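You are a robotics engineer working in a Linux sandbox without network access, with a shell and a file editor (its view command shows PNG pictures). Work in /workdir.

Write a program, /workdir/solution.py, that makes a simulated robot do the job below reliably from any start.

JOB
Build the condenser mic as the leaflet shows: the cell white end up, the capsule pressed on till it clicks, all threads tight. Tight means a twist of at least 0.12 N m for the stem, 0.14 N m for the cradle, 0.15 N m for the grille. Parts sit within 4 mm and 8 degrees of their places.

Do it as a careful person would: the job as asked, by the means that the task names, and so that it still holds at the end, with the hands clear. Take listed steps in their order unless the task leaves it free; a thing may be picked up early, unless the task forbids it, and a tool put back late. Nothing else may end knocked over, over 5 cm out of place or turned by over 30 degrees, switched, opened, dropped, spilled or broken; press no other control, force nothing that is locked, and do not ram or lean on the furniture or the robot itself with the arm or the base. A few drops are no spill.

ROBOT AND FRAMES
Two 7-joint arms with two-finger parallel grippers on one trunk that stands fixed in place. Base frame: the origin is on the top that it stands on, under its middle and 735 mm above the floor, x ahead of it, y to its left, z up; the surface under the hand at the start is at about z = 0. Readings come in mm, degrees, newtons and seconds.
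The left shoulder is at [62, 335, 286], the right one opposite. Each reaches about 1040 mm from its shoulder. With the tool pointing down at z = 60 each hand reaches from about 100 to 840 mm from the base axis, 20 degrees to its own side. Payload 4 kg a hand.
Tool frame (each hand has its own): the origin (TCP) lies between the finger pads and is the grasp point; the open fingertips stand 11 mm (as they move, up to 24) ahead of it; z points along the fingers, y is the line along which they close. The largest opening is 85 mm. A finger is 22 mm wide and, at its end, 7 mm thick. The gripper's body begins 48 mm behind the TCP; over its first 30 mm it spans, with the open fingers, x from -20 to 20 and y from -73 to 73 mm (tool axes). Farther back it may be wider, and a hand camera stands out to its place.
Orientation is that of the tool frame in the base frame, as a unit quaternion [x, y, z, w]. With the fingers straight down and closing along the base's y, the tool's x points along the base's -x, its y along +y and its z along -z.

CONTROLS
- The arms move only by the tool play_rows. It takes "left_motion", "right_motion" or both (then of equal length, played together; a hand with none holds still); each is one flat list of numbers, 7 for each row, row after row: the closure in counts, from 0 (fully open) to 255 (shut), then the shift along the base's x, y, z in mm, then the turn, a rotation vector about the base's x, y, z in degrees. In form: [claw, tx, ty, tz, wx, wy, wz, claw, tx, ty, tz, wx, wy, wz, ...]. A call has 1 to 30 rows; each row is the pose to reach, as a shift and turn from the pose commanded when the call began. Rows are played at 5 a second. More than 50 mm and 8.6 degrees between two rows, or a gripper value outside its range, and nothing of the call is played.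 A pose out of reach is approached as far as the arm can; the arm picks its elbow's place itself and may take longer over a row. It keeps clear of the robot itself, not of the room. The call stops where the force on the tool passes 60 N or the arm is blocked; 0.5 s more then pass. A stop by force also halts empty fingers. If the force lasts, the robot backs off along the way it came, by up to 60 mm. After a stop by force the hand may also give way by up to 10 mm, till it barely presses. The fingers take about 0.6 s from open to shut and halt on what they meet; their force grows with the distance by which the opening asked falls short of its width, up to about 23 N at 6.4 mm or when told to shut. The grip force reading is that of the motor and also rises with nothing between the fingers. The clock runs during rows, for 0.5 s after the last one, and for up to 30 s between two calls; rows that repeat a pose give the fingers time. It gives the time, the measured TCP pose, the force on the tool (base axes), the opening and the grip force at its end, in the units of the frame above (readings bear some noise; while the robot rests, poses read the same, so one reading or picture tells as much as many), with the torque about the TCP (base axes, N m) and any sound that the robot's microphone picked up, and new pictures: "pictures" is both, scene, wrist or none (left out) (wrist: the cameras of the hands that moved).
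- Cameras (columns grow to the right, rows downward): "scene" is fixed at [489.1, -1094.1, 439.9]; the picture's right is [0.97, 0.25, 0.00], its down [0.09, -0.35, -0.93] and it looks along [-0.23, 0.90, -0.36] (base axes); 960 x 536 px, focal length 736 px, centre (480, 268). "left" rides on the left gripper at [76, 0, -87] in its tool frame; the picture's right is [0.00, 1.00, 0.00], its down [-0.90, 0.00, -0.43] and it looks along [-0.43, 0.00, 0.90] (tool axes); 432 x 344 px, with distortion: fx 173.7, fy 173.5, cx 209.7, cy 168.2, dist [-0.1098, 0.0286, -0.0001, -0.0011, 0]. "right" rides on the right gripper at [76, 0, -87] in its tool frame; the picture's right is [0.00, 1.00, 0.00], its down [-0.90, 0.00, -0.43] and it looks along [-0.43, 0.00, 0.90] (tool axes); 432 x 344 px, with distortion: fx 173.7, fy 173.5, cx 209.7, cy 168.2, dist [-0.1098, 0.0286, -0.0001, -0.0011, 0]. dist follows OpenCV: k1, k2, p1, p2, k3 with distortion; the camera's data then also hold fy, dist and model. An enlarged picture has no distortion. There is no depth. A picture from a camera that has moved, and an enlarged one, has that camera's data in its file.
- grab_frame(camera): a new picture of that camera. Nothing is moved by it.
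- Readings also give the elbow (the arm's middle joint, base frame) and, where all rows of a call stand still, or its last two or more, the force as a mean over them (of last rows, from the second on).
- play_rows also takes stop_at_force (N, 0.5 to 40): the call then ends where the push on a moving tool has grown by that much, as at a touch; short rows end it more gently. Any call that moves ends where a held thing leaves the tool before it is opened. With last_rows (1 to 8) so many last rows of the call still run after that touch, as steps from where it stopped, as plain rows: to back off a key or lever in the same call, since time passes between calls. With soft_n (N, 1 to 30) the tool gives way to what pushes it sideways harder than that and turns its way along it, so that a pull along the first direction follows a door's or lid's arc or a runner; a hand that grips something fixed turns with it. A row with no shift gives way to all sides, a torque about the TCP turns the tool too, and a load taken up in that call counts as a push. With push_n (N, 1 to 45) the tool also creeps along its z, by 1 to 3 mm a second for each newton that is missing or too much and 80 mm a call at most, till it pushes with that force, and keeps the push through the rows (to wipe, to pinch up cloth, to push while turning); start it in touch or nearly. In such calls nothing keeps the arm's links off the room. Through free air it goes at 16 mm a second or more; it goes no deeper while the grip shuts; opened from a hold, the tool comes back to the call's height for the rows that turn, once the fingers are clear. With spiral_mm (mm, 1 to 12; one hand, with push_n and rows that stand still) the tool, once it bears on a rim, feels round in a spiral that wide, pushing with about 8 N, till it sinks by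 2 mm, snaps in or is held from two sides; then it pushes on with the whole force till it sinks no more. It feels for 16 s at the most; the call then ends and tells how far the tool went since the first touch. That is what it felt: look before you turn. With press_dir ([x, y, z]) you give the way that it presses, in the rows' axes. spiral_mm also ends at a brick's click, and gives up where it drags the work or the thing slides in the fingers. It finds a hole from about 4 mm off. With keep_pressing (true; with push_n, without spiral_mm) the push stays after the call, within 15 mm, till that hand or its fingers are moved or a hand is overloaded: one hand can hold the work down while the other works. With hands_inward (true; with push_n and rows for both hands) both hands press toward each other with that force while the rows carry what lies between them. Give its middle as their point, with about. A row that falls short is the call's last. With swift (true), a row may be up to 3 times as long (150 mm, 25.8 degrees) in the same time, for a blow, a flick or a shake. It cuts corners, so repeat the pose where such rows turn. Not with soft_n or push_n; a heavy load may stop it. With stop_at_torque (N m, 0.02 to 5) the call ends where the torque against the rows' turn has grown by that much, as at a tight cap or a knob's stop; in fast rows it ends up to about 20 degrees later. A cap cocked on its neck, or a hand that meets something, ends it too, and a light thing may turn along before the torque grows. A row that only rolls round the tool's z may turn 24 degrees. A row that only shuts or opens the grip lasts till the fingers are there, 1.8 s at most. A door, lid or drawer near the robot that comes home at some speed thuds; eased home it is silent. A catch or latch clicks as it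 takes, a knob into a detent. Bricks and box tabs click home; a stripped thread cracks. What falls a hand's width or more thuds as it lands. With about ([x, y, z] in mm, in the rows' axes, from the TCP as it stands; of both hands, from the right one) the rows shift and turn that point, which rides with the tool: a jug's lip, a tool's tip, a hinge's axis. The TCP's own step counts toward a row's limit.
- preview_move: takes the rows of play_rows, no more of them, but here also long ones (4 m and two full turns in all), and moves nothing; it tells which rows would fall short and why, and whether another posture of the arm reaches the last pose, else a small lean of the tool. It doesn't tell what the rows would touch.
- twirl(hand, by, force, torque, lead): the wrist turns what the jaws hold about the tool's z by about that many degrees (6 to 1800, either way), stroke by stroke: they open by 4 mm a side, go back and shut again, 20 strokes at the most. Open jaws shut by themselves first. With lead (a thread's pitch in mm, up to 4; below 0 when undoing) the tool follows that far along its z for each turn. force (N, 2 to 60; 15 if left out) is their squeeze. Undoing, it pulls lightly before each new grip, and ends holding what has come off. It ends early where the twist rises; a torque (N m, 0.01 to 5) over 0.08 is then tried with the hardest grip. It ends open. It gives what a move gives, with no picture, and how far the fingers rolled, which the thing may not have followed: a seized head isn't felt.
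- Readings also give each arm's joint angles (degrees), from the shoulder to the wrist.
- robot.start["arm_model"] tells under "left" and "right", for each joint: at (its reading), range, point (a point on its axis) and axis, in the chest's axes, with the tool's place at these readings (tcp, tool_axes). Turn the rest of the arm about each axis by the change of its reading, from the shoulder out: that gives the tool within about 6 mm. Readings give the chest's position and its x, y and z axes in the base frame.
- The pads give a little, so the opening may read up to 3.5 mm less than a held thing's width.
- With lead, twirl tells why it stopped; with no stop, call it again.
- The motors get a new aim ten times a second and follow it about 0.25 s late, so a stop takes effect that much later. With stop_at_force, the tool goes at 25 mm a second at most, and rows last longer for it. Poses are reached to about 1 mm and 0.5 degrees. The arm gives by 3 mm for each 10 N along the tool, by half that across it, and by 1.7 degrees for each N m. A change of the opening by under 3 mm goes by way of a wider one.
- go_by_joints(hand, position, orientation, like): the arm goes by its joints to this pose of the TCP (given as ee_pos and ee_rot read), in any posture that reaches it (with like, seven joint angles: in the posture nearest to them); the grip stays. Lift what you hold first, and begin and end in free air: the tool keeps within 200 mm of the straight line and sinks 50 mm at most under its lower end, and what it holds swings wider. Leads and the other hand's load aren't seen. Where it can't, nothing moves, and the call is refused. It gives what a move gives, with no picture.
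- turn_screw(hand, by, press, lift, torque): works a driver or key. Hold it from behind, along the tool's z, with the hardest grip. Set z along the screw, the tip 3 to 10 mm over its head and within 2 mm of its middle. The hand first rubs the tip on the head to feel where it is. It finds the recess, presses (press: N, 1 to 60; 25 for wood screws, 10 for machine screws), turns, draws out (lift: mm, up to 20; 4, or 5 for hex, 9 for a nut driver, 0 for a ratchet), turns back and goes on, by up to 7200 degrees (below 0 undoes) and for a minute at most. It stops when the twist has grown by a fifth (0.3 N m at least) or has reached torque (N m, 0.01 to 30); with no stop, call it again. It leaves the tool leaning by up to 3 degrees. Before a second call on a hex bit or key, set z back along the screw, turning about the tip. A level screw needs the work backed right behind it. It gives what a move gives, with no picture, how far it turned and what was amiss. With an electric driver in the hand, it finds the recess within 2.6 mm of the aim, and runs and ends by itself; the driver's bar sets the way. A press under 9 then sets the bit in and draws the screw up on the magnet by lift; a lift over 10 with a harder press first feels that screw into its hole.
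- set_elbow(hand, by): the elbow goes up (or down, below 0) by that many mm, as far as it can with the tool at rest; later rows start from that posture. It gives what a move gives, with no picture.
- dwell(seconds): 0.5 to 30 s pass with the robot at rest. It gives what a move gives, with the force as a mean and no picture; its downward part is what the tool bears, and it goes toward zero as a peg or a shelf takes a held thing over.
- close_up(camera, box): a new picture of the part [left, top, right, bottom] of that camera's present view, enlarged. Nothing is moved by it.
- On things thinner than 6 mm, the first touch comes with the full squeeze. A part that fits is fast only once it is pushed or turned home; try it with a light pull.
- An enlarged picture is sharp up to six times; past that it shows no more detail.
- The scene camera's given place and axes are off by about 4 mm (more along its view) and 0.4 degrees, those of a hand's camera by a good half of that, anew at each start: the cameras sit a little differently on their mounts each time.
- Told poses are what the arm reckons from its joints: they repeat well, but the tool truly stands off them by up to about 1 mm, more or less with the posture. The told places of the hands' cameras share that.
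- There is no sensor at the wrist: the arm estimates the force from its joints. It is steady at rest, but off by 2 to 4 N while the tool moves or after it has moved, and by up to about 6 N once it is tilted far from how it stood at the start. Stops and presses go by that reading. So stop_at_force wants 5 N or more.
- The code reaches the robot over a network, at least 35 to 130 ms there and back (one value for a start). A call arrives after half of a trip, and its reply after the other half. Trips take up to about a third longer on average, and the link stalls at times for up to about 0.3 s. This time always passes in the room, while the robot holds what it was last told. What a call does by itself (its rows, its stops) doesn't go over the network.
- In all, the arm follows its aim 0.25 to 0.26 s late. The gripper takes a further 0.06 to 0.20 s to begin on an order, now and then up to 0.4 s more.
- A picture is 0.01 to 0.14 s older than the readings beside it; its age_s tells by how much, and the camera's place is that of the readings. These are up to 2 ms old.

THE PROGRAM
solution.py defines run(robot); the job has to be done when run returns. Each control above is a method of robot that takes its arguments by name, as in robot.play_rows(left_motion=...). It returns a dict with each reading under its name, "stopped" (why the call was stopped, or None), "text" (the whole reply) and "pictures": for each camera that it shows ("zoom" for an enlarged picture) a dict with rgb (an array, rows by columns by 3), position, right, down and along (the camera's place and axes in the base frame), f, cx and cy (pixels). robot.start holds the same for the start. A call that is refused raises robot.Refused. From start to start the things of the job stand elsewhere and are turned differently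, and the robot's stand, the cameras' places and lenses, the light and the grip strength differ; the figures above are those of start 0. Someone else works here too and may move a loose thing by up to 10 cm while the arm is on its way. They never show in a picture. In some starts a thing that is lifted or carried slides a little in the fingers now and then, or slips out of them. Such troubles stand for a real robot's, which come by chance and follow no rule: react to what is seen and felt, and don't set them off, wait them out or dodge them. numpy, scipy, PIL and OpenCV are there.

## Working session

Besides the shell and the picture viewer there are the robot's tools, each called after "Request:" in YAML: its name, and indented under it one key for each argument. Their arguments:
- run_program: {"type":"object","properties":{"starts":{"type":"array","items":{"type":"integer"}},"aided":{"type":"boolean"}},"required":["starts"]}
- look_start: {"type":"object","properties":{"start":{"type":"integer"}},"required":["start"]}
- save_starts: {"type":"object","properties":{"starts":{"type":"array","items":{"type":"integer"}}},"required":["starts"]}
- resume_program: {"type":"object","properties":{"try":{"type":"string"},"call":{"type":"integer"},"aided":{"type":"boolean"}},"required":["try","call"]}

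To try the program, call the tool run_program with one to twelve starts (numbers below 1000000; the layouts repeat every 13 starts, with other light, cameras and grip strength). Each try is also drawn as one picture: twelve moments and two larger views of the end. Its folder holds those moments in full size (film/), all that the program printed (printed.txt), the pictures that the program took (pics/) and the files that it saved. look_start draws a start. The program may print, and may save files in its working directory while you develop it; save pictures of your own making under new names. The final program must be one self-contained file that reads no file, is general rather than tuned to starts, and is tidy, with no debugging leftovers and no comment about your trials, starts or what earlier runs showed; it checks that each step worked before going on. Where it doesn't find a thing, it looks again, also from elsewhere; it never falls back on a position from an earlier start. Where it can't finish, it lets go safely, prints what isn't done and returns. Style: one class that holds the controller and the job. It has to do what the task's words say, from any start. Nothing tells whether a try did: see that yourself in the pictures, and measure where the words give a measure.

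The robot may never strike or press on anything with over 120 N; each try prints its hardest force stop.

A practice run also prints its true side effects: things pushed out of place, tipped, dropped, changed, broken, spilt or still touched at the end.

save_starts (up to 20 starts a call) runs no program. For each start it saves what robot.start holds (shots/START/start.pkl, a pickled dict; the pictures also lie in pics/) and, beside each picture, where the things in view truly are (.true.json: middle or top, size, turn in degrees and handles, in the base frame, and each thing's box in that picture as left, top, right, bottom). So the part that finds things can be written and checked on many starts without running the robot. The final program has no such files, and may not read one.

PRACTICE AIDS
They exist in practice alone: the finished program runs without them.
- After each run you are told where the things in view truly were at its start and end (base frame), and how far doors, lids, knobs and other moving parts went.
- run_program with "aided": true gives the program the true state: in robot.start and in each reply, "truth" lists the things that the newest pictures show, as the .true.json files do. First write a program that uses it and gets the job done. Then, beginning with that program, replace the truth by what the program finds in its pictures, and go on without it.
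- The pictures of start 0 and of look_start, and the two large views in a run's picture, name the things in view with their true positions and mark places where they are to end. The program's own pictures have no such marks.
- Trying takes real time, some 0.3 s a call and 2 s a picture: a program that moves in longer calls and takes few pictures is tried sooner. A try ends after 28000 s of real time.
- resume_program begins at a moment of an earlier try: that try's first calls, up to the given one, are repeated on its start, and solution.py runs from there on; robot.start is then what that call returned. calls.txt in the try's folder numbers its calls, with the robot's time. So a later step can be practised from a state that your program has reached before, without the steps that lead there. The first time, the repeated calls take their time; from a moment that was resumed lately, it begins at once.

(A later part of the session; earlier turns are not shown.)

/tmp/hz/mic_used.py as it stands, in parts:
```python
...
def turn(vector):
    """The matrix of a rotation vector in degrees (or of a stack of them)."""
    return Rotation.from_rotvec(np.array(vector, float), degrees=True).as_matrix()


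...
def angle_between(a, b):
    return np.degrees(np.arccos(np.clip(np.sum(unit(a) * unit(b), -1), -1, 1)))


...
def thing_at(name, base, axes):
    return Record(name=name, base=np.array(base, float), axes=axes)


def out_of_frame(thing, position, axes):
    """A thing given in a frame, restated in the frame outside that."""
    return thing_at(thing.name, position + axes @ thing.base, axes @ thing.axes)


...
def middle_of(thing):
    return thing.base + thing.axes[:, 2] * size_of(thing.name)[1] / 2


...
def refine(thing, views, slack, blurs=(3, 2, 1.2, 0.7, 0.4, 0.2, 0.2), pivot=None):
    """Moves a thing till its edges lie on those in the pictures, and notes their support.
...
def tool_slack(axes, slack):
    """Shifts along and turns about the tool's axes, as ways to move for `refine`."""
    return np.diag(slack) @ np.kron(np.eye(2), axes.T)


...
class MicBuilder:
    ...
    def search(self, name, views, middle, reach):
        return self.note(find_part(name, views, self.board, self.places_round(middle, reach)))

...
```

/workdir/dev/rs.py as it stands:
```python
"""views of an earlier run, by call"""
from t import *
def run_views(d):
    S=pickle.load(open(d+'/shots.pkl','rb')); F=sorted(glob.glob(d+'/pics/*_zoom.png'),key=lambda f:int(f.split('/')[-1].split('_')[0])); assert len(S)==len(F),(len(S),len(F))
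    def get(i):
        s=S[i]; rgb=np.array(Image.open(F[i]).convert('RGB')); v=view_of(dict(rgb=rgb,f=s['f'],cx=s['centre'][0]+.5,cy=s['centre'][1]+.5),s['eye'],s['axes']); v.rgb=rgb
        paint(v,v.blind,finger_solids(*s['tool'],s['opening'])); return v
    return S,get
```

```bash
cd /workdir/runs; f(){ sed -e 's/stopped in row.*got//' $1 | cut -c1-230; }; f 024_start26/log.txt | sed -n '9,45p'; echo; echo == 6; f 024_start6/log.txt | awk -F'[][ ]' '$2>=455 && $2<=515'; echo == 3;  f 024_start3/log.txt | awk -F'[][ ]' '$2>=262 && $2<=346'
```

```text
[36 t=30 rt=158]   note stem True 0.50 [-257.   15.   34.] tilt 0 [0.41 0.4  0.38]
[36 t=30 rt=159] PLAN stem right cost 22 tilt 0 slant 0 
[39 t=67 rt=182]   fit_at_rest stem sup 0.54 d [-0.43 -0.67 -0.88] rot 0.0 tilt 0.0 truth err [-0.02 -0.27 -0.5 ] tilt 0
[44 t=70 rt=186]   fit_at_rest stem sup 0.52 d [-0.65  0.11  0.  ] rot 0.0 tilt 0.0 truth err [-0.67 -0.16 -0.5 ] tilt 0
[51 t=78 rt=194]   closed right stem 18.8 40.6 dF [ 0.5 -0.1  0.3]
[56 t=92 rt=211]   fit_in_hand stem sup 0.55 d [-0.15  0.31  0.18] rot 0.3 tilt 0.5 truth err [-0.06 -0.12  0.88] tilt 0
[58 t=92 rt=214]   mount foot sup 0.42 d [-0.44 -1.01  0.07] rot 0.0 tilt 0.0 truth err [ 0.13  0.06 -5.23] tilt 0
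[63 t=97 rt=220]   fit_in_hand stem sup 0.55 d [-0.02  0.03  0.03] rot 0.0 tilt 0.2 truth err [0.99 0.09 0.31] tilt 0
[68 t=102 rt=225]   ! play_rows  [] {'right': [2.4, -1.0, -1.3]}
[68 t=102 rt=225] lowered ('stem', 27.9, 24) 4.7/14.4 [ 2.4 -1.  -1.3] clicked False False
[69 t=119 rt=254] spiral 27.035704647578196
[69 t=119 rt=254] inserted stem firm True
[117 t=195 rt=362] tighten stem 1506 [-6  7 13 14 10  1 11  3] [-5  0 11 21 19 17 15 18 17 14 32 24]
[120 t=198 rt=365]   inspect stem sup 0.05 d [-0.11 -0.01 -0.05] rot 0.0 tilt 0.0 truth err [ 7.02  4.05 -0.47] tilt 0
[120 t=198 rt=365] inspect stem False   TRUE {'stem': ([329.0, -234.0, 52.0], 0, 162.0), 'foot': ([329.0, -234.0, 29.0], 0, -49.0)}
[122 t=201 rt=368]   inspect stem sup 0.05 d [-0.03 -0.03  1.36] rot 0.0 tilt 0.0 truth err [7.1  4.03 0.93] tilt 0
[122 t=201 rt=368] inspect stem False   TRUE {'stem': ([329.0, -234.0, 52.0], 0, 162.0), 'foot': ([329.0, -234.0, 29.0], 0, -49.0)}
[146 t=219 rt=397]   note filter True 0.47 [220.  45. 163.] tilt 0 [ 0.72  0.16 59.  ]
[146 t=219 rt=397]   note ring True 0.57 [245. -45.  19.] tilt 0 [ 0.94 -0.72 -0.05]
[146 t=219 rt=403]   note cradle True 0.58 [-196.   36.   28.] tilt 0 [1.06 0.63 1.32]
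[146 t=219 rt=407]   note body True 0.52 [ -67. -168.   41.] tilt 0 [-0.05  0.55  0.48]
[146 t=219 rt=411]   note grille True 0.47 [259. 129.  22.] tilt 88 [ 1.51  0.87 -0.05]
[146 t=219 rt=415]   note cell True 0.54 [-160. -118.   26.] tilt 0 [0.48 0.68 1.27]
[146 t=219 rt=417]   note capsule True 0.48 [338.  48.  10.] tilt 0 [ 2.64 -0.61 -0.22]
[146 t=219 rt=420]   note stem False 0.23 [  3. -60.  31.] tilt 87 [-32.9  -39.59 -21.46]
[146 t=219 rt=421] PLAN cradle right cost 18 tilt 0 slant 0 
[149 t=248 rt=441]   fit_at_rest cradle sup 0.50 d [-0.96 -0.54 -1.31] rot 0.0 tilt 0.0 truth err [0.1  0.09 0.01] tilt 0
[154 t=252 rt=445]   fit_at_rest cradle sup 0.49 d [-0.36 -0.1   0.01] rot 0.0 tilt 0.0 truth err [-0.26 -0.01  0.02] tilt 0
[161 t=260 rt=454]   closed right cradle 52.8 41.3 dF [-0.5  0.3  2.8]
[165 t=271 rt=469]   fit_in_hand cradle sup 0.49 d [-0.36  0.5   0.19] rot 0.4 tilt 0.5 truth err [0.07 0.56 1.  ] tilt 1
[166 t=271 rt=470]   mount stem sup 0.59 d [-7.03 -3.77  0.  ] rot 0.0 tilt 0.0 truth err [ 0.1   0.29 -0.43] tilt 0
[171 t=275 rt=477]   fit_in_hand cradle sup 0.50 d [-0.07  0.08  0.07] rot 0.1 tilt 0.2 truth err [ 0.26 -0.37  0.77] tilt 0
[173 t=278 rt=481]   ! play_rows  [] {'right': [1.0, -1.9, 1.0]}
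[173 t=278 rt=481] lowered ('cradle', 63.7, 63) 6.5/13.0 [ 1.  -1.9  1. ] clicked False False
[173 t=278 rt=481] inserted cradle firm True
[233 t=363 rt=608] tighten cradle 1444 [ -4   7  -4 -14 -10  -9   2  -2 -15] [-19 -12  -7  -8  -9  -9  -7  -3  -7  -4  -7   4   3  -2  -3   4   7   7   8  13  14  10  55]
[236 t=365 rt=612]   inspect cradle sup 0.41 d [ 0.39 -0.09 -0.04] rot 0.0 tilt 0.0 truth err [0.49 0.2  0.04] tilt 0

== 6
[459 t=633 rt=959]   fit_at_rest ring sup 0.78 d [-0.54  1.1  -0.01] rot 0.0 tilt 0.0 truth err [ 0.06  0.48 -0.06] tilt 0
[464 t=637 rt=965]   fit_at_rest ring sup 0.76 d [-0.13  0.4   0.03] rot 0.0 tilt 0.0 truth err [-0.07  0.87 -0.03] tilt 0
[471 t=644 rt=974]   closed right ring 47.2 23.1 dF [-2.6  2.8 -0.5]
[471 t=644 rt=974] SETBACK mount the ring is not between the fingers
[473 t=646 rt=983] PLAN ring right cost 88 tilt 10 slant 10 
[476 t=655 rt=991]   fit_at_rest ring sup 0.79 d [-0.14 -0.72 -0.03] rot 0.0 tilt 0.0 truth err [-0.21  0.16 -0.06] tilt 0
[481 t=659 rt=996]   fit_at_rest ring sup 0.78 d [-0.29  0.4   0.03] rot 0.0 tilt 0.0 truth err [-0.5   0.56 -0.03] tilt 0
[488 t=667 rt=1006]   closed right ring 42.4 24.3 dF [-0.4 -0.4 -0.4]
[494 t=675 rt=1022]   fit_in_hand ring sup 0.76 d [ 0.35 -0.21 -0.04] rot 0.2 tilt 0.5 truth err [-0.02 -0.39  0.73] tilt 0
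[495 t=675 rt=1023]   mount body sup 0.50 d [-0.06  0.29  0.  ] rot 0.0 tilt 0.0 truth err [-0.52  0.35 -0.44] tilt 0
[500 t=680 rt=1032]   fit_in_hand ring sup 0.73 d [ 0. -0.  0.] rot 0.1 tilt 0.6 truth err [-0.14  0.45  0.72] tilt 1
[505 t=686 rt=1046]   ! play_rows  [] {'right': [0.2, 0.1, 2.8]}
[505 t=686 rt=1046] lowered ('ring', 139.7, 143) 14.2/16.0 [0.2 0.1 2.8] clicked True False
[505 t=686 rt=1046] inserted ring firm False
[508 t=688 rt=1051]   inspect ring sup 0.47 d [0.02 0.66 0.02] rot 0.0 tilt 0.0 truth err [-0.5   0.01  0.03] tilt 0
[508 t=688 rt=1051] inspect ring True   TRUE {'ring': ([275.0, -199.0, 150.0], 0, -150.0), 'foot': ([275.0, -200.0, 29.0], 0, -91.0)}
[508 t=688 rt=1054] PLAN grille left cost 67 tilt 8 slant 8 (array([-220.,  -45.,    9.]), array([0., 0., 1.]))
== 3
[264 t=410 rt=698]   fit_at_rest body sup 0.10 d [ 2.56 -0.93 -0.8 ] rot 0.0 tilt 0.0 truth err [13.92 61.17 -0.5 ] tilt 0
[264 t=410 rt=698]   note body False 0.10 [-239.   72.   49.] tilt 0 [13.92 61.17 -0.5 ]
[270 t=410 rt=704]   note body True 0.69 [-205.   19.   49.] tilt 0 [ 0.33 -0.82 -0.53]
[270 t=410 rt=704] SETBACK mount the body was not where it had been
[272 t=415 rt=707] PLAN body right cost 15 tilt 0 slant 0 
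[275 t=419 rt=712]   fit_at_rest body sup 0.69 d [0.25 1.07 0.05] rot 0.0 tilt 0.0 truth err [ 0.58  0.25 -0.48] tilt 0
[280 t=422 rt=716]   fit_at_rest body sup 0.69 d [-0.29 -0.12  0.01] rot 0.0 tilt 0.0 truth err [ 0.29  0.12 -0.48] tilt 0
[287 t=431 rt=725]   closed right body 41.2 38.3 dF [-0.9 -0.3  1. ]
[289 t=433 rt=728] SETBACK mount the body is not between the fingers
[315 t=453 rt=758]   note filter True 0.58 [221.  44. 163.] tilt 0 [ 1.43 -0.49 59.  ]
[315 t=453 rt=758]   note ring True 0.68 [246. -46.  19.] tilt 0 [ 1.23  0.17 -0.05]
[315 t=453 rt=761]   note body True 0.73 [-206.   20.   51.] tilt 0 [0.38 1.69 0.52]
[315 t=453 rt=764]   note grille True 0.64 [-117. -111.   29.] tilt 15 [ 0.62  1.36 -0.04]
[315 t=453 rt=768]   note cell True 0.76 [103.  19.  34.] tilt 0 [0.57 0.2  0.47]
[315 t=453 rt=770]   note capsule True 0.59 [337. -19.  10.] tilt 0 [ 2.14 -1.06 -0.45]
[315 t=453 rt=772] PLAN body right cost 16 tilt 0 slant 0 
[318 t=472 rt=787]   fit_at_rest body sup 0.69 d [-0.31 -1.99 -1.01] rot 0.0 tilt 0.0 truth err [ 0.06 -0.29 -0.48] tilt 0
[323 t=476 rt=791]   fit_at_rest body sup 0.69 d [0.16 0.29 0.  ] rot 0.0 tilt 0.0 truth err [ 0.22 -0.01 -0.48] tilt 0
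[330 t=484 rt=799]   closed right body 41.6 37.5 dF [ 0.2 -0.8  0.9]
[335 t=490 rt=809]   fit_in_hand body sup 0.77 d [ 0.18 -0.12  0.59] rot 0.2 tilt 0.2 truth err [0.59 0.09 1.01] tilt 0
[336 t=490 rt=810]   mount cradle sup 0.43 d [-0.18  0.03  0.  ] rot 0.0 tilt 0.0 truth err [ 0.09 -0.01  0.11] tilt 0
[341 t=495 rt=817]   fit_in_hand body sup 0.80 d [ 0.1  -0.1   0.11] rot 0.0 tilt 0.5 truth err [ 0.77 -0.31  1.42] tilt 0
[346 t=503 rt=829]   ! play_rows  [] {'right': [0.3, 0.2, -1.9]}
[346 t=503 rt=829] lowered ('body', 70.2, 69) 26.1/34.0 [ 0.3  0.2 -1.9] clicked False False
[346 t=503 rt=829] inserted body firm False
```

```bash
cd /workdir/runs; f(){ sed -e 's/stopped in row.*got//' $1 | cut -c1-200; }; echo == 4; f 024_start4/log.txt | awk -F'[][ ]' '$2>=420 && $2<=462'; echo == 34;  f 024_start34/log.txt | awk -F'[][ ]' '$2>=420 && $2<=452'; grep -h "tighten" 024_start*/log.txt | cut -c1-330
```

```text
== 4
[426 t=644 rt=975]   fit_at_rest ring sup 0.73 d [-0.52  0.43  0.  ] rot 0.0 tilt 0.0 truth err [ 0.46  0.79 -0.05] tilt 0
[431 t=648 rt=980]   fit_at_rest ring sup 0.73 d [-0.18  0.27  0.01] rot 0.0 tilt 0.0 truth err [ 0.29  1.06 -0.04] tilt 0
[438 t=655 rt=989]   closed right ring 42.5 38.4 dF [-0.4 -0.7 -0.7]
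[443 t=661 rt=1000]   fit_in_hand ring sup 0.68 d [ 0.12 -0.53  0.01] rot 0.2 tilt 0.4 truth err [0.33 0.32 0.87] tilt 1
[444 t=661 rt=1001]   mount body sup 0.47 d [-0.83  0.28  0.02] rot 0.0 tilt 0.0 truth err [-0.08  0.18 -0.45] tilt 0
[449 t=665 rt=1007]   fit_in_hand ring sup 0.63 d [ 0.02 -0.03  0.06] rot 0.2 tilt 0.6 truth err [ 0.26 -0.41  0.93] tilt 1
[454 t=670 rt=1015]   ! play_rows  [] {'right': [0.1, -0.9, -0.4]}
[454 t=670 rt=1015] lowered ('ring', 151.1, 143) 1.6/16.0 [ 0.1 -0.9 -0.4] clicked True False
[455 t=687 rt=1056] spiral 142.33168202518746
[455 t=687 rt=1056] inserted ring firm False
[458 t=691 rt=1064]   inspect ring sup 0.41 d [-0.79  0.5   1.17] rot 0.0 tilt 0.0 truth err [ 0.13 -0.32  1.17] tilt 0
[458 t=691 rt=1064] inspect ring True   TRUE {'ring': ([299.0, -265.0, 150.0], 0, -89.0), 'foot': ([300.0, -266.0, 29.0], 0, -46.0)}
[458 t=691 rt=1066] PLAN grille right cost 61 tilt 38 slant 38 (array([-160.,    5.,    9.]), array([0., 0., 1.]))
[462 t=700 rt=1082]   fit_at_rest grille sup 0.43 d [-0.59 -0.9   0.26] rot 0.0 tilt 0.0 truth err [-0.25 -0.06 -0.51] tilt 0
== 34
[420 t=608 rt=897]   fit_at_rest ring sup 0.79 d [-1.93  0.64  0.  ] rot 0.0 tilt 0.0 truth err [ 0.44  0.67 -0.05] tilt 0
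[425 t=612 rt=901]   fit_at_rest ring sup 0.75 d [0.23 0.02 0.02] rot 0.0 tilt 0.0 truth err [ 0.67  0.7  -0.03] tilt 0
[432 t=619 rt=910]   closed right ring 42.4 42.0 dF [ 1.4  0.  -1.4]
[438 t=626 rt=922]   fit_in_hand ring sup 0.68 d [ 0.19 -0.04 -0.09] rot 0.5 tilt 0.6 truth err [ 0.29  0.43 -0.02] tilt 2
[439 t=626 rt=923]   mount body sup 0.57 d [-0.29  0.24  0.03] rot 0.0 tilt 0.0 truth err [-0.54  0.34 -0.35] tilt 0
[441 t=628 rt=926]   fit_in_hand ring sup 0.68 d [-0.03  0.01  0.01] rot 0.2 tilt 0.4 truth err [0.44 0.39 0.38] tilt 2
[446 t=634 rt=934]   ! play_rows  [] {'right': [-0.9, -0.7, 1.9]}
[446 t=634 rt=934] lowered ('ring', 149.7, 143) 3.5/16.0 [-0.9 -0.7  1.9] clicked True False
[447 t=651 rt=974] spiral 142.38017763102488
[447 t=651 rt=974] inserted ring firm False
[450 t=654 rt=979]   inspect ring sup 0.44 d [-0.55 -0.69 -0.12] rot 0.0 tilt 0.0 truth err [-0.09  0.65 -0.02] tilt 0
[450 t=654 rt=979] inspect ring True   TRUE {'ring': ([335.0, -230.0, 150.0], 0, -103.0), 'foot': ([335.0, -230.0, 29.0], 0, -46.0)}
[450 t=654 rt=979] PLAN grille right cost 30 tilt 0 slant 0 
[111 t=165 rt=286] tighten stem 1466 [17 15 26 35 19 24 23  8] [28 26 27 42 36 30 45]
[246 t=357 rt=562] tighten cradle 1456 [ 2  1  4 11  8  4 -2] [ 0  3  5  9  8 11 12 17 16 23 28 23 22 26 21 18 17 16 13 22 27 25 36 32 29 41 24 15 10 40 60]
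[604 t=846 rt=1611] tighten grille 1089 [ 1  6 -3  5  2] [ 4 -5 -7 -7 -8 -5 -7 -1 13 17 16 18 13 20 23 25 28 22 21 23 31 34 29 32 34 33]
[117 t=195 rt=362] tighten stem 1506 [-6  7 13 14 10  1 11  3] [-5  0 11 21 19 17 15 18 17 14 32 24]
[233 t=363 rt=608] tighten cradle 1444 [ -4   7  -4 -14 -10  -9   2  -2 -15] [-19 -12  -7  -8  -9  -9  -7  -3  -7  -4  -7   4   3  -2  -3   4   7   7   8  13  14  10  55]
[540 t=785 rt=1551] tighten grille 1088 [ 4 13  1  4  2] [14  9  5 -4  4  4 11  2 10  9 16 20  1 25  8 35 25 36 31 17 37 41 42 34 61]
[161 t=267 rt=479] tighten stem 1458 [ 6 -6 14 14  8 14 14  3] [ 0 16 33 45 31 20]
[258 t=403 rt=689] tighten cradle 1442 [15 -6 13 19  3 20 15  3  3] [20 24 34 23 19 20 27 34 29 38 30 24 25 22 19 22 28 21 23 29 75]
[586 t=806 rt=1696] tighten grille 1082 [14  9 10  8 19] [18 17 19 19 19 18 24 19 17 24 28 34 33 38 33 34 43 33 50 50 48]
[110 t=175 rt=320] tighten stem 1458 [ 5 15  3  0 -9 13 16 13] [ 5 14 27 26 35 30]
[204 t=309 rt=516] tighten cradle 1443 [ 3 -3  6  6 -1 13 -1 -2  5] [ 2  7  7  8  5  2 13 12  6  4  8 14 10  6 15 20 20 22 23 13 42 53]
[476 t=672 rt=1270] tighten grille 1080 [ 9  1  0  5 10 -7] [-7 -4 -6 -7 -6  0 -4  1  4  6 22 21 29 16 25 29 32 19 24 49]
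[128 t=202 rt=352] tighten stem 1475 [ 2 -9  0  8 -7 17 -2] [ 0  2 11  5  3  6 35 21 29]
[216 t=327 rt=526] tighten cradle 1440 [  0  -9 -10 -15   9 -12  -8] [13 13  6  3 -5 -4  7  8 11  9 13  6 14 19 17 11 16 29 32 28 28 27]
[555 t=810 rt=1576] tighten grille 1090 [ 4 19  2  0 -7] [ -7   0  -4  -9  -2  -1  -1 -10  15   7   8  32  16  21  22  28  29  24  34  19  38  20  19  21  41  23  48]
[138 t=210 rt=387] tighten stem 1466 [11 18 13 -8 -7  8  9  7] [ 1  7 16 26 31 25 18]
[224 t=345 rt=577] tighten cradle 1442 [ 1 -2 14 -6 17 -7 -7] [-3  1  9 14 17 16 21 19 17 20 24 16  6  5 21 19 26 18 22 23 48]
[590 t=887 rt=1729] tighten grille 1083 [ -6   9   2   3 -24] [-20 -17  -8 -10   3   8   6  -1  -7   4   9   7   4   4   6  -7  -9  14  23  19  37  46]
[128 t=197 rt=342] tighten stem 1474 [ 10  -4   2   2 -20  -5 -18 -20] [-1  2  7 22  2  4  3 18]
[220 t=325 rt=531] tighten cradle 1448 [ -5 -22  -5 -13  -9 -15  10   0] [-4  3  6 10 10 17 22 21 20 22 10 13 11 10 12 15  8  9 12 11 27 28 31 25 46]
[636 t=878 rt=1701] tighten grille 1086 [26 20  1 14 17] [26 30 25 22 30 31 24 17 20 34 32 22 19 26 34 38 34 30 30 41 45 54 54 56]
```

```bash
cd /workdir/runs; ls 024_start26; sed -n '66,74p' 024_start26/calls.txt | cut -c1-700; f(){ sed -e 's/stopped in row.*got//' $1 | cut -c1-200; };  f 024_start3/log.txt | awk -F'[][ ]' '$2>=452 && $2<=500'; grep -h closed 024_start6/log.txt | cut -c1-100
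```

```text
__pycache__
calls.txt
film
film.png
fit
log.txt
mic_used.py
pics
printed.txt
shots.pkl
solution.py
66 99.7 s play_rows
67 100.5 s play_rows
68 102.0 s play_rows
69 119.2 s play_rows
70 122.6 s play_rows
71 124.0 s play_rows
72 126.6 s play_rows
73 127.7 s play_rows
74 128.5 s play_rows
[452 t=618 rt=996]   inspect ring sup 0.46 d [-0.24  0.23  0.38] rot 0.0 tilt 0.0 truth err [0.3  0.66 0.61] tilt 0
[452 t=618 rt=996] inspect ring True   TRUE {'ring': ([336.0, -230.0, 150.0], 0, -76.0), 'foot': ([336.0, -230.0, 29.0], 0, -46.0)}
[452 t=618 rt=1000] PLAN grille right cost 62 tilt 23 slant 38 (array([-160.,    5.,    9.]), array([0., 0., 1.]))
[456 t=629 rt=1010]   fit_at_rest grille sup 0.55 d [ 0.24 -1.14  0.02] rot 0.1 tilt 14.6 truth err [ 0.82  0.26 -0.02] tilt 14
[461 t=633 rt=1016]   fit_at_rest grille sup 0.54 d [-0.38 -0.68 -0.  ] rot 0.2 tilt 14.6 truth err [ 0.51 -0.49 -0.02] tilt 14
[468 t=642 rt=1026]   closed right grille 42.4 38.2 dF [ 1.4 -0.6  0.5]
[472 t=647 rt=1037]   fit_in_hand grille sup 0.43 d [0.2  4.88 8.29] rot 0.6 tilt 0.7 truth err [ 0.89 12.29 19.02] tilt 13
[477 t=652 rt=1050]   ! play_rows  [] {'right': [-1.5, 0.8, 0.0]}
[477 t=652 rt=1050] lowered ('grille', 8.5, 146) 0.0/16.0 [-1.5  0.8  0. ] clicked True False
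[480 t=655 rt=1055]   fit_at_rest grille sup 0.24 d [-0.35 -2.24  0.  ] rot 0.0 tilt 0.0 truth err [ 0.35 11.45 -0.5 ] tilt 0
[480 t=655 rt=1055]   note grille False 0.24 [-160.    5.   34.] tilt 0 [ 0.35 11.45 -0.5 ]
[486 t=655 rt=1063]   note grille True 0.67 [-151.   -3.   34.] tilt 0 [ 0.52 -0.77 -0.47]
[486 t=655 rt=1063] SETBACK mount the grille was not where it had been
[488 t=660 rt=1069] PLAN grille right cost 21 tilt 0 slant 0 
[491 t=665 rt=1078]   fit_at_rest grille sup 0.62 d [ 0.43  0.63 -0.01] rot 0.0 tilt 0.0 truth err [ 0.95 -0.14 -0.48] tilt 0
[496 t=669 rt=1086]   fit_at_rest grille sup 0.60 d [ 0.2  -0.09 -0.01] rot 0.0 tilt 0.0 truth err [ 1.15 -0.24 -0.49] tilt 0
[55 t=86 rt=188]   closed left stem 18.8 24.4 dF [0.1 0.  0.1]
[146 t=216 rt=365]   closed left cradle 53.6 24.8 dF [ 0.9  0.6 -0.8]
[283 t=406 rt=633]   closed left body 40.8 24.9 dF [-0.6  0.3  0.3]
[341 t=475 rt=730]   closed right cell 14.0 24.1 dF [-0.8 -0.6 -0.3]
[371 t=511 rt=778]   closed right cell 14.0 25.1 dF [-0.2  0.   0.2]
[405 t=556 rt=842]   closed right capsule 26.0 25.0 dF [-0.1  0.2 -0.2]
[436 t=600 rt=910]   closed right capsule 25.6 24.3 dF [-0.5  0.1  1. ]
[471 t=644 rt=974]   closed right ring 47.2 23.1 dF [-2.6  2.8 -0.5]
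[488 t=667 rt=1006]   closed right ring 42.4 24.3 dF [-0.4 -0.4 -0.4]
[525 t=717 rt=1105]   closed left grille 42.0 25.0 dF [-0.2 -0.3 -0.5]
[553 t=748 rt=1173]   closed left grille 42.4 24.7 dF [ 0.2  0.1 -0.9]
[580 t=785 rt=1250]   closed left body 41.6 25.2 dF [0.3 0.1 0.4]
[657 t=904 rt=1749]   closed right filter 8.0 24.7 dF [ 0.  -0.5  0.2]
```

View /workdir/runs/024_start3/fit/0472_fit_in_hand_grille.jpg

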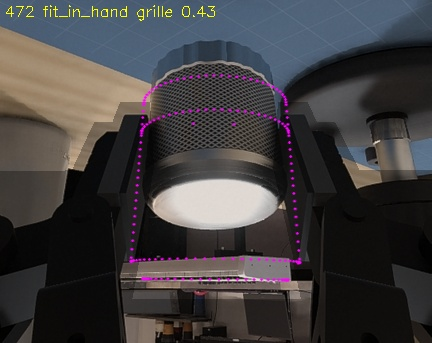

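```bash
cd /workdir/dev; export OMP_NUM_THREADS=1 OPENBLAS_NUM_THREADS=1; python3 - <<'E'
from rs import *
S,get=run_views('/workdir/runs/024_start26')
for s in S:
    if 55<s['call']<125: print(s['call'],s['tool'][0],{k:(s['truth'][k]['centre'],s['truth'][k]['yaw']) for k in('foot','stem') if k in s['truth']})
S,get=run_views('/workdir/runs/024_start3')
for s in S:
    if 470<s['call']<482: print(s['call'],s['tool'][0],s['tool'][1][:,2],s['load'] and (s['load'].base,s['load'].axes[:,2]),s['truth'].get('grille'))
E
grep -E "SETBACK|truth err" ../runs/024_start*/log.txt | grep fit_in_hand | awk '{print}' | python3 -c "
import sys,re
for l in sys.stdin:
    m=re.search(r'd \[(.*?)\] rot (\S+).*err \[(.*?)\]',l); d=[float(x) for x in m[1].split()]; e=[float(x) for x in m[3].split()]
    if max(map(abs,d))>1.5 or max(map(abs,e))>2.2: print(l[12:].strip()[:170])
"
```

```text
56 [ 336.3 -229.7  124.4] {'foot': ([336.0, -230.0, 29.0], -45.0), 'stem': ([336.0, -229.0, 107.0], 168.0)}
57 [ 336.3 -229.7  124.4] {'foot': ([336.0, -230.0, 29.0], -45.0), 'stem': ([336.0, -228.0, 107.0], 168.0)}
58 [ 336.3 -229.7  124.4] {'foot': ([336.0, -230.0, 29.0], -45.0), 'stem': ([336.0, -228.0, 107.0], 168.0)}
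63 [ 336.3 -230.4   93.8] {'foot': ([336.0, -230.0, 29.0], -45.0), 'stem': ([335.0, -230.0, 77.0], 168.0)}
120 [ 328.2 -232.9  132.3] {'foot': ([329.0, -234.0, 29.0], -49.0), 'stem': ([329.0, -234.0, 52.0], 162.0)}
122 [ 335.8 -231.   134.6] {'foot': ([329.0, -234.0, 29.0], -49.0), 'stem': ([329.0, -234.0, 52.0], 162.0)}
472 [ 227.9 -103.9   91.5] [-0.   -0.61 -0.8 ] (array([13.59, -0.  , 30.21]), array([-0.61,  0.  , -0.79])) {'name': 'grille', 'centre': [227.0, -119.0, 73.0], 'size': [43.0, 43.0, 49.0], 'yaw': -137.0, 'tilt': 13, 'foot_top_z': [42.0, 104.0], 'call': 472}
480 [227.9 -67.8  94.1] [-0.01 -0.59 -0.8 ] None {'name': 'grille', 'centre': [227.0, -123.0, 34.0], 'size': [43.0, 43.0, 49.0], 'yaw': -134.0, 'tilt': 0, 'foot_top_z': [9.0, 58.0], 'call': 480}
481 [227.9 -67.8  94.1] [-0.01 -0.59 -0.8 ] None {'name': 'grille', 'centre': [227.0, -123.0, 34.0], 'size': [43.0, 43.0, 49.0], 'yaw': -134.0, 'tilt': 0, 'foot_top_z': [9.0, 58.0], 'call': 481}
start26/log.txt:[458 t=659 rt=997]   fit_in_hand grille sup 0.51 d [ 1.61 -2.39 -4.43] rot 1.9 tilt 1.8 truth err [ 0.85 -0.34 -0.42] tilt 3
start3/log.txt:[85 t=143 rt=297]   fit_in_hand stem sup 0.57 d [-1.11 -2.08  0.52] rot 2.7 tilt 2.9 truth err [ 0.26 -2.04 -0.04] tilt 3
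start3/log.txt:[472 t=647 rt=1037]   fit_in_hand grille sup 0.43 d [0.2  4.88 8.29] rot 0.6 tilt 0.7 truth err [ 0.89 12.29 19.02] tilt 13
```

```bash
cd /workdir/dev; export OMP_NUM_THREADS=1 OPENBLAS_NUM_THREADS=1; cat > t3.py <<'E'
from rs import *
S,get=run_views('/workdir/runs/024_start3')
i=[i for i,s in enumerate(S) if s['call']==472][0]; s=S[i]; v=get(i); position,axes=s['tool']
held=out_of_frame(s['load'],*s['tool']); t=s['truth']['grille']; pivot=position+12*axes[:,2]
print('true slide in tool',(t['centre']-middle_of(held))@axes)
f=refine(held,[v],tool_slack(axes,(0.7, 0.15, 0.4, 0.3, 0.5, 0.1)),(1, 0.6, 0.4, 0.2, 0.2),pivot=pivot); print('firm',f.support,f.evidence)
for sunk in (0,-6,6,12,18):
  for sw in (0,-12,12):
    R=turn(sw*axes[:,1]); st=thing_at('grille',pivot+R@(held.base+sunk*axes[:,2]-pivot),R@held.axes); t0=time.time()
    f=refine(st,[v],tool_slack(axes,(2, 0.3, 4, 3, 4, 2)),(3, 2, 1.2, 0.7, 0.4, 0.2, 0.2),pivot=pivot)
    print(sunk,sw,f'{f.support:.2f} {f.evidence:.0f}',middle_of(f)-t['centre'],f'{angle_between(f.axes[:,2],UP):.0f} {time.time()-t0:.2f}')
E
python3 t3.py
```

```text
true slide in tool [ 0.47 -0.88 13.13]
firm 0.1864375474485451 -12.034737283789916
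0 0 0.39 40 [ 0.97  7.94 14.11] 2 0.03
0 -12 0.29 16 [ 0.93  9.03 14.58] 16 0.03
0 12 0.29 15 [ 0.89  8.85 15.28] 11 0.03
-6 0 0.43 46 [ 0.89 12.29 19.02] 1 0.03
-6 -12 0.34 29 [ 0.69 15.12 18.28] 11 0.03
-6 12 0.29 14 [ 0.75 11.46 17.59] 15 0.03
6 0 0.22 -5 [0.85 0.55 8.49] 2 0.03
6 -12 0.37 42 [0.97 0.76 8.36] 18 0.03
6 12 0.26 9 [1.2  2.37 7.5 ] 13 0.03
12 0 0.32 26 [1.02 0.31 1.74] 4 0.03
12 -12 0.64 136 [ 0.67 -0.19  0.87] 13 0.02
12 12 0.22 -4 [1.44 1.31 2.39] 14 0.02
18 0 0.64 135 [ 0.68 -0.29  0.85] 13 0.02
18 -12 0.64 135 [ 0.67 -0.32  0.85] 13 0.02
18 12 0.26 7 [ 0.78 -5.11 -6.57] 12 0.02
```

```bash
cd /workdir/runs; for f in 01[89]_*/log.txt 02*/log.txt; do grep -B2 -E "SETBACK.*not between" $f | sed -e 's/stopped in row.*got//' | cut -c1-130 | sed "s|^|${f%/*} |"; done | grep -E "SETBACK|closed|heard"; echo; grep -l "thud" */log.txt; ls -d 0[12]*_start* | wc -l
```

```text
020_start0 [435 t=561 rt=882]   closed right grille 40.0 22.6 dF [-0.3 -0.5 -0.7]
020_start0 [435 t=561 rt=882] SETBACK the grille is not between the fingers
020_start8 [458 t=625 rt=974] SETBACK the right arm was stopped on its way: stopped (right hand): the held thing left the tool; the commanded
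020_start8 [459 t=625 rt=975] SETBACK the ring is not between the fingers
020_start8 [501 t=670 rt=1031]   closed right ring 0.0 18.8 dF [1.7 0.  5.5]
020_start8 [501 t=670 rt=1031] SETBACK the ring is not between the fingers
023_start12 [53 t=79 rt=175]   closed right stem 18.8 42.0 dF [0.7 0.1 0.8]
023_start12 [55 t=81 rt=178] SETBACK the stem is not between the fingers
023_start12 [126 t=172 rt=306]   closed left stem 18.8 42.1 dF [-0.2  0.  -0.2]
023_start12 [129 t=186 rt=321] SETBACK the stem is not between the fingers
023_start6 [379 t=527 rt=806]   closed right ring 0.0 18.4 dF [-0.6 -0.5  1.5]
023_start6 [379 t=527 rt=806] SETBACK the ring is not between the fingers
023_start6 [396 t=546 rt=827]   closed right ring 0.0 18.8 dF [-1.  -0.1  0.1]
023_start6 [396 t=546 rt=827] SETBACK the ring is not between the fingers
023_start6 [413 t=566 rt=847]   closed right ring 0.0 15.7 dF [ 0.8 -1.1  1. ]
023_start6 [413 t=566 rt=847] SETBACK the ring is not between the fingers
024_start3 [287 t=431 rt=725]   closed right body 41.2 38.3 dF [-0.9 -0.3  1. ]
024_start3 [289 t=433 rt=728] SETBACK mount the body is not between the fingers
024_start6 [471 t=644 rt=974]   closed right ring 47.2 23.1 dF [-2.6  2.8 -0.5]
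024_start6 [471 t=644 rt=974] SETBACK mount the ring is not between the fingers

020_start8/log.txt
021_start2/log.txt
59
```

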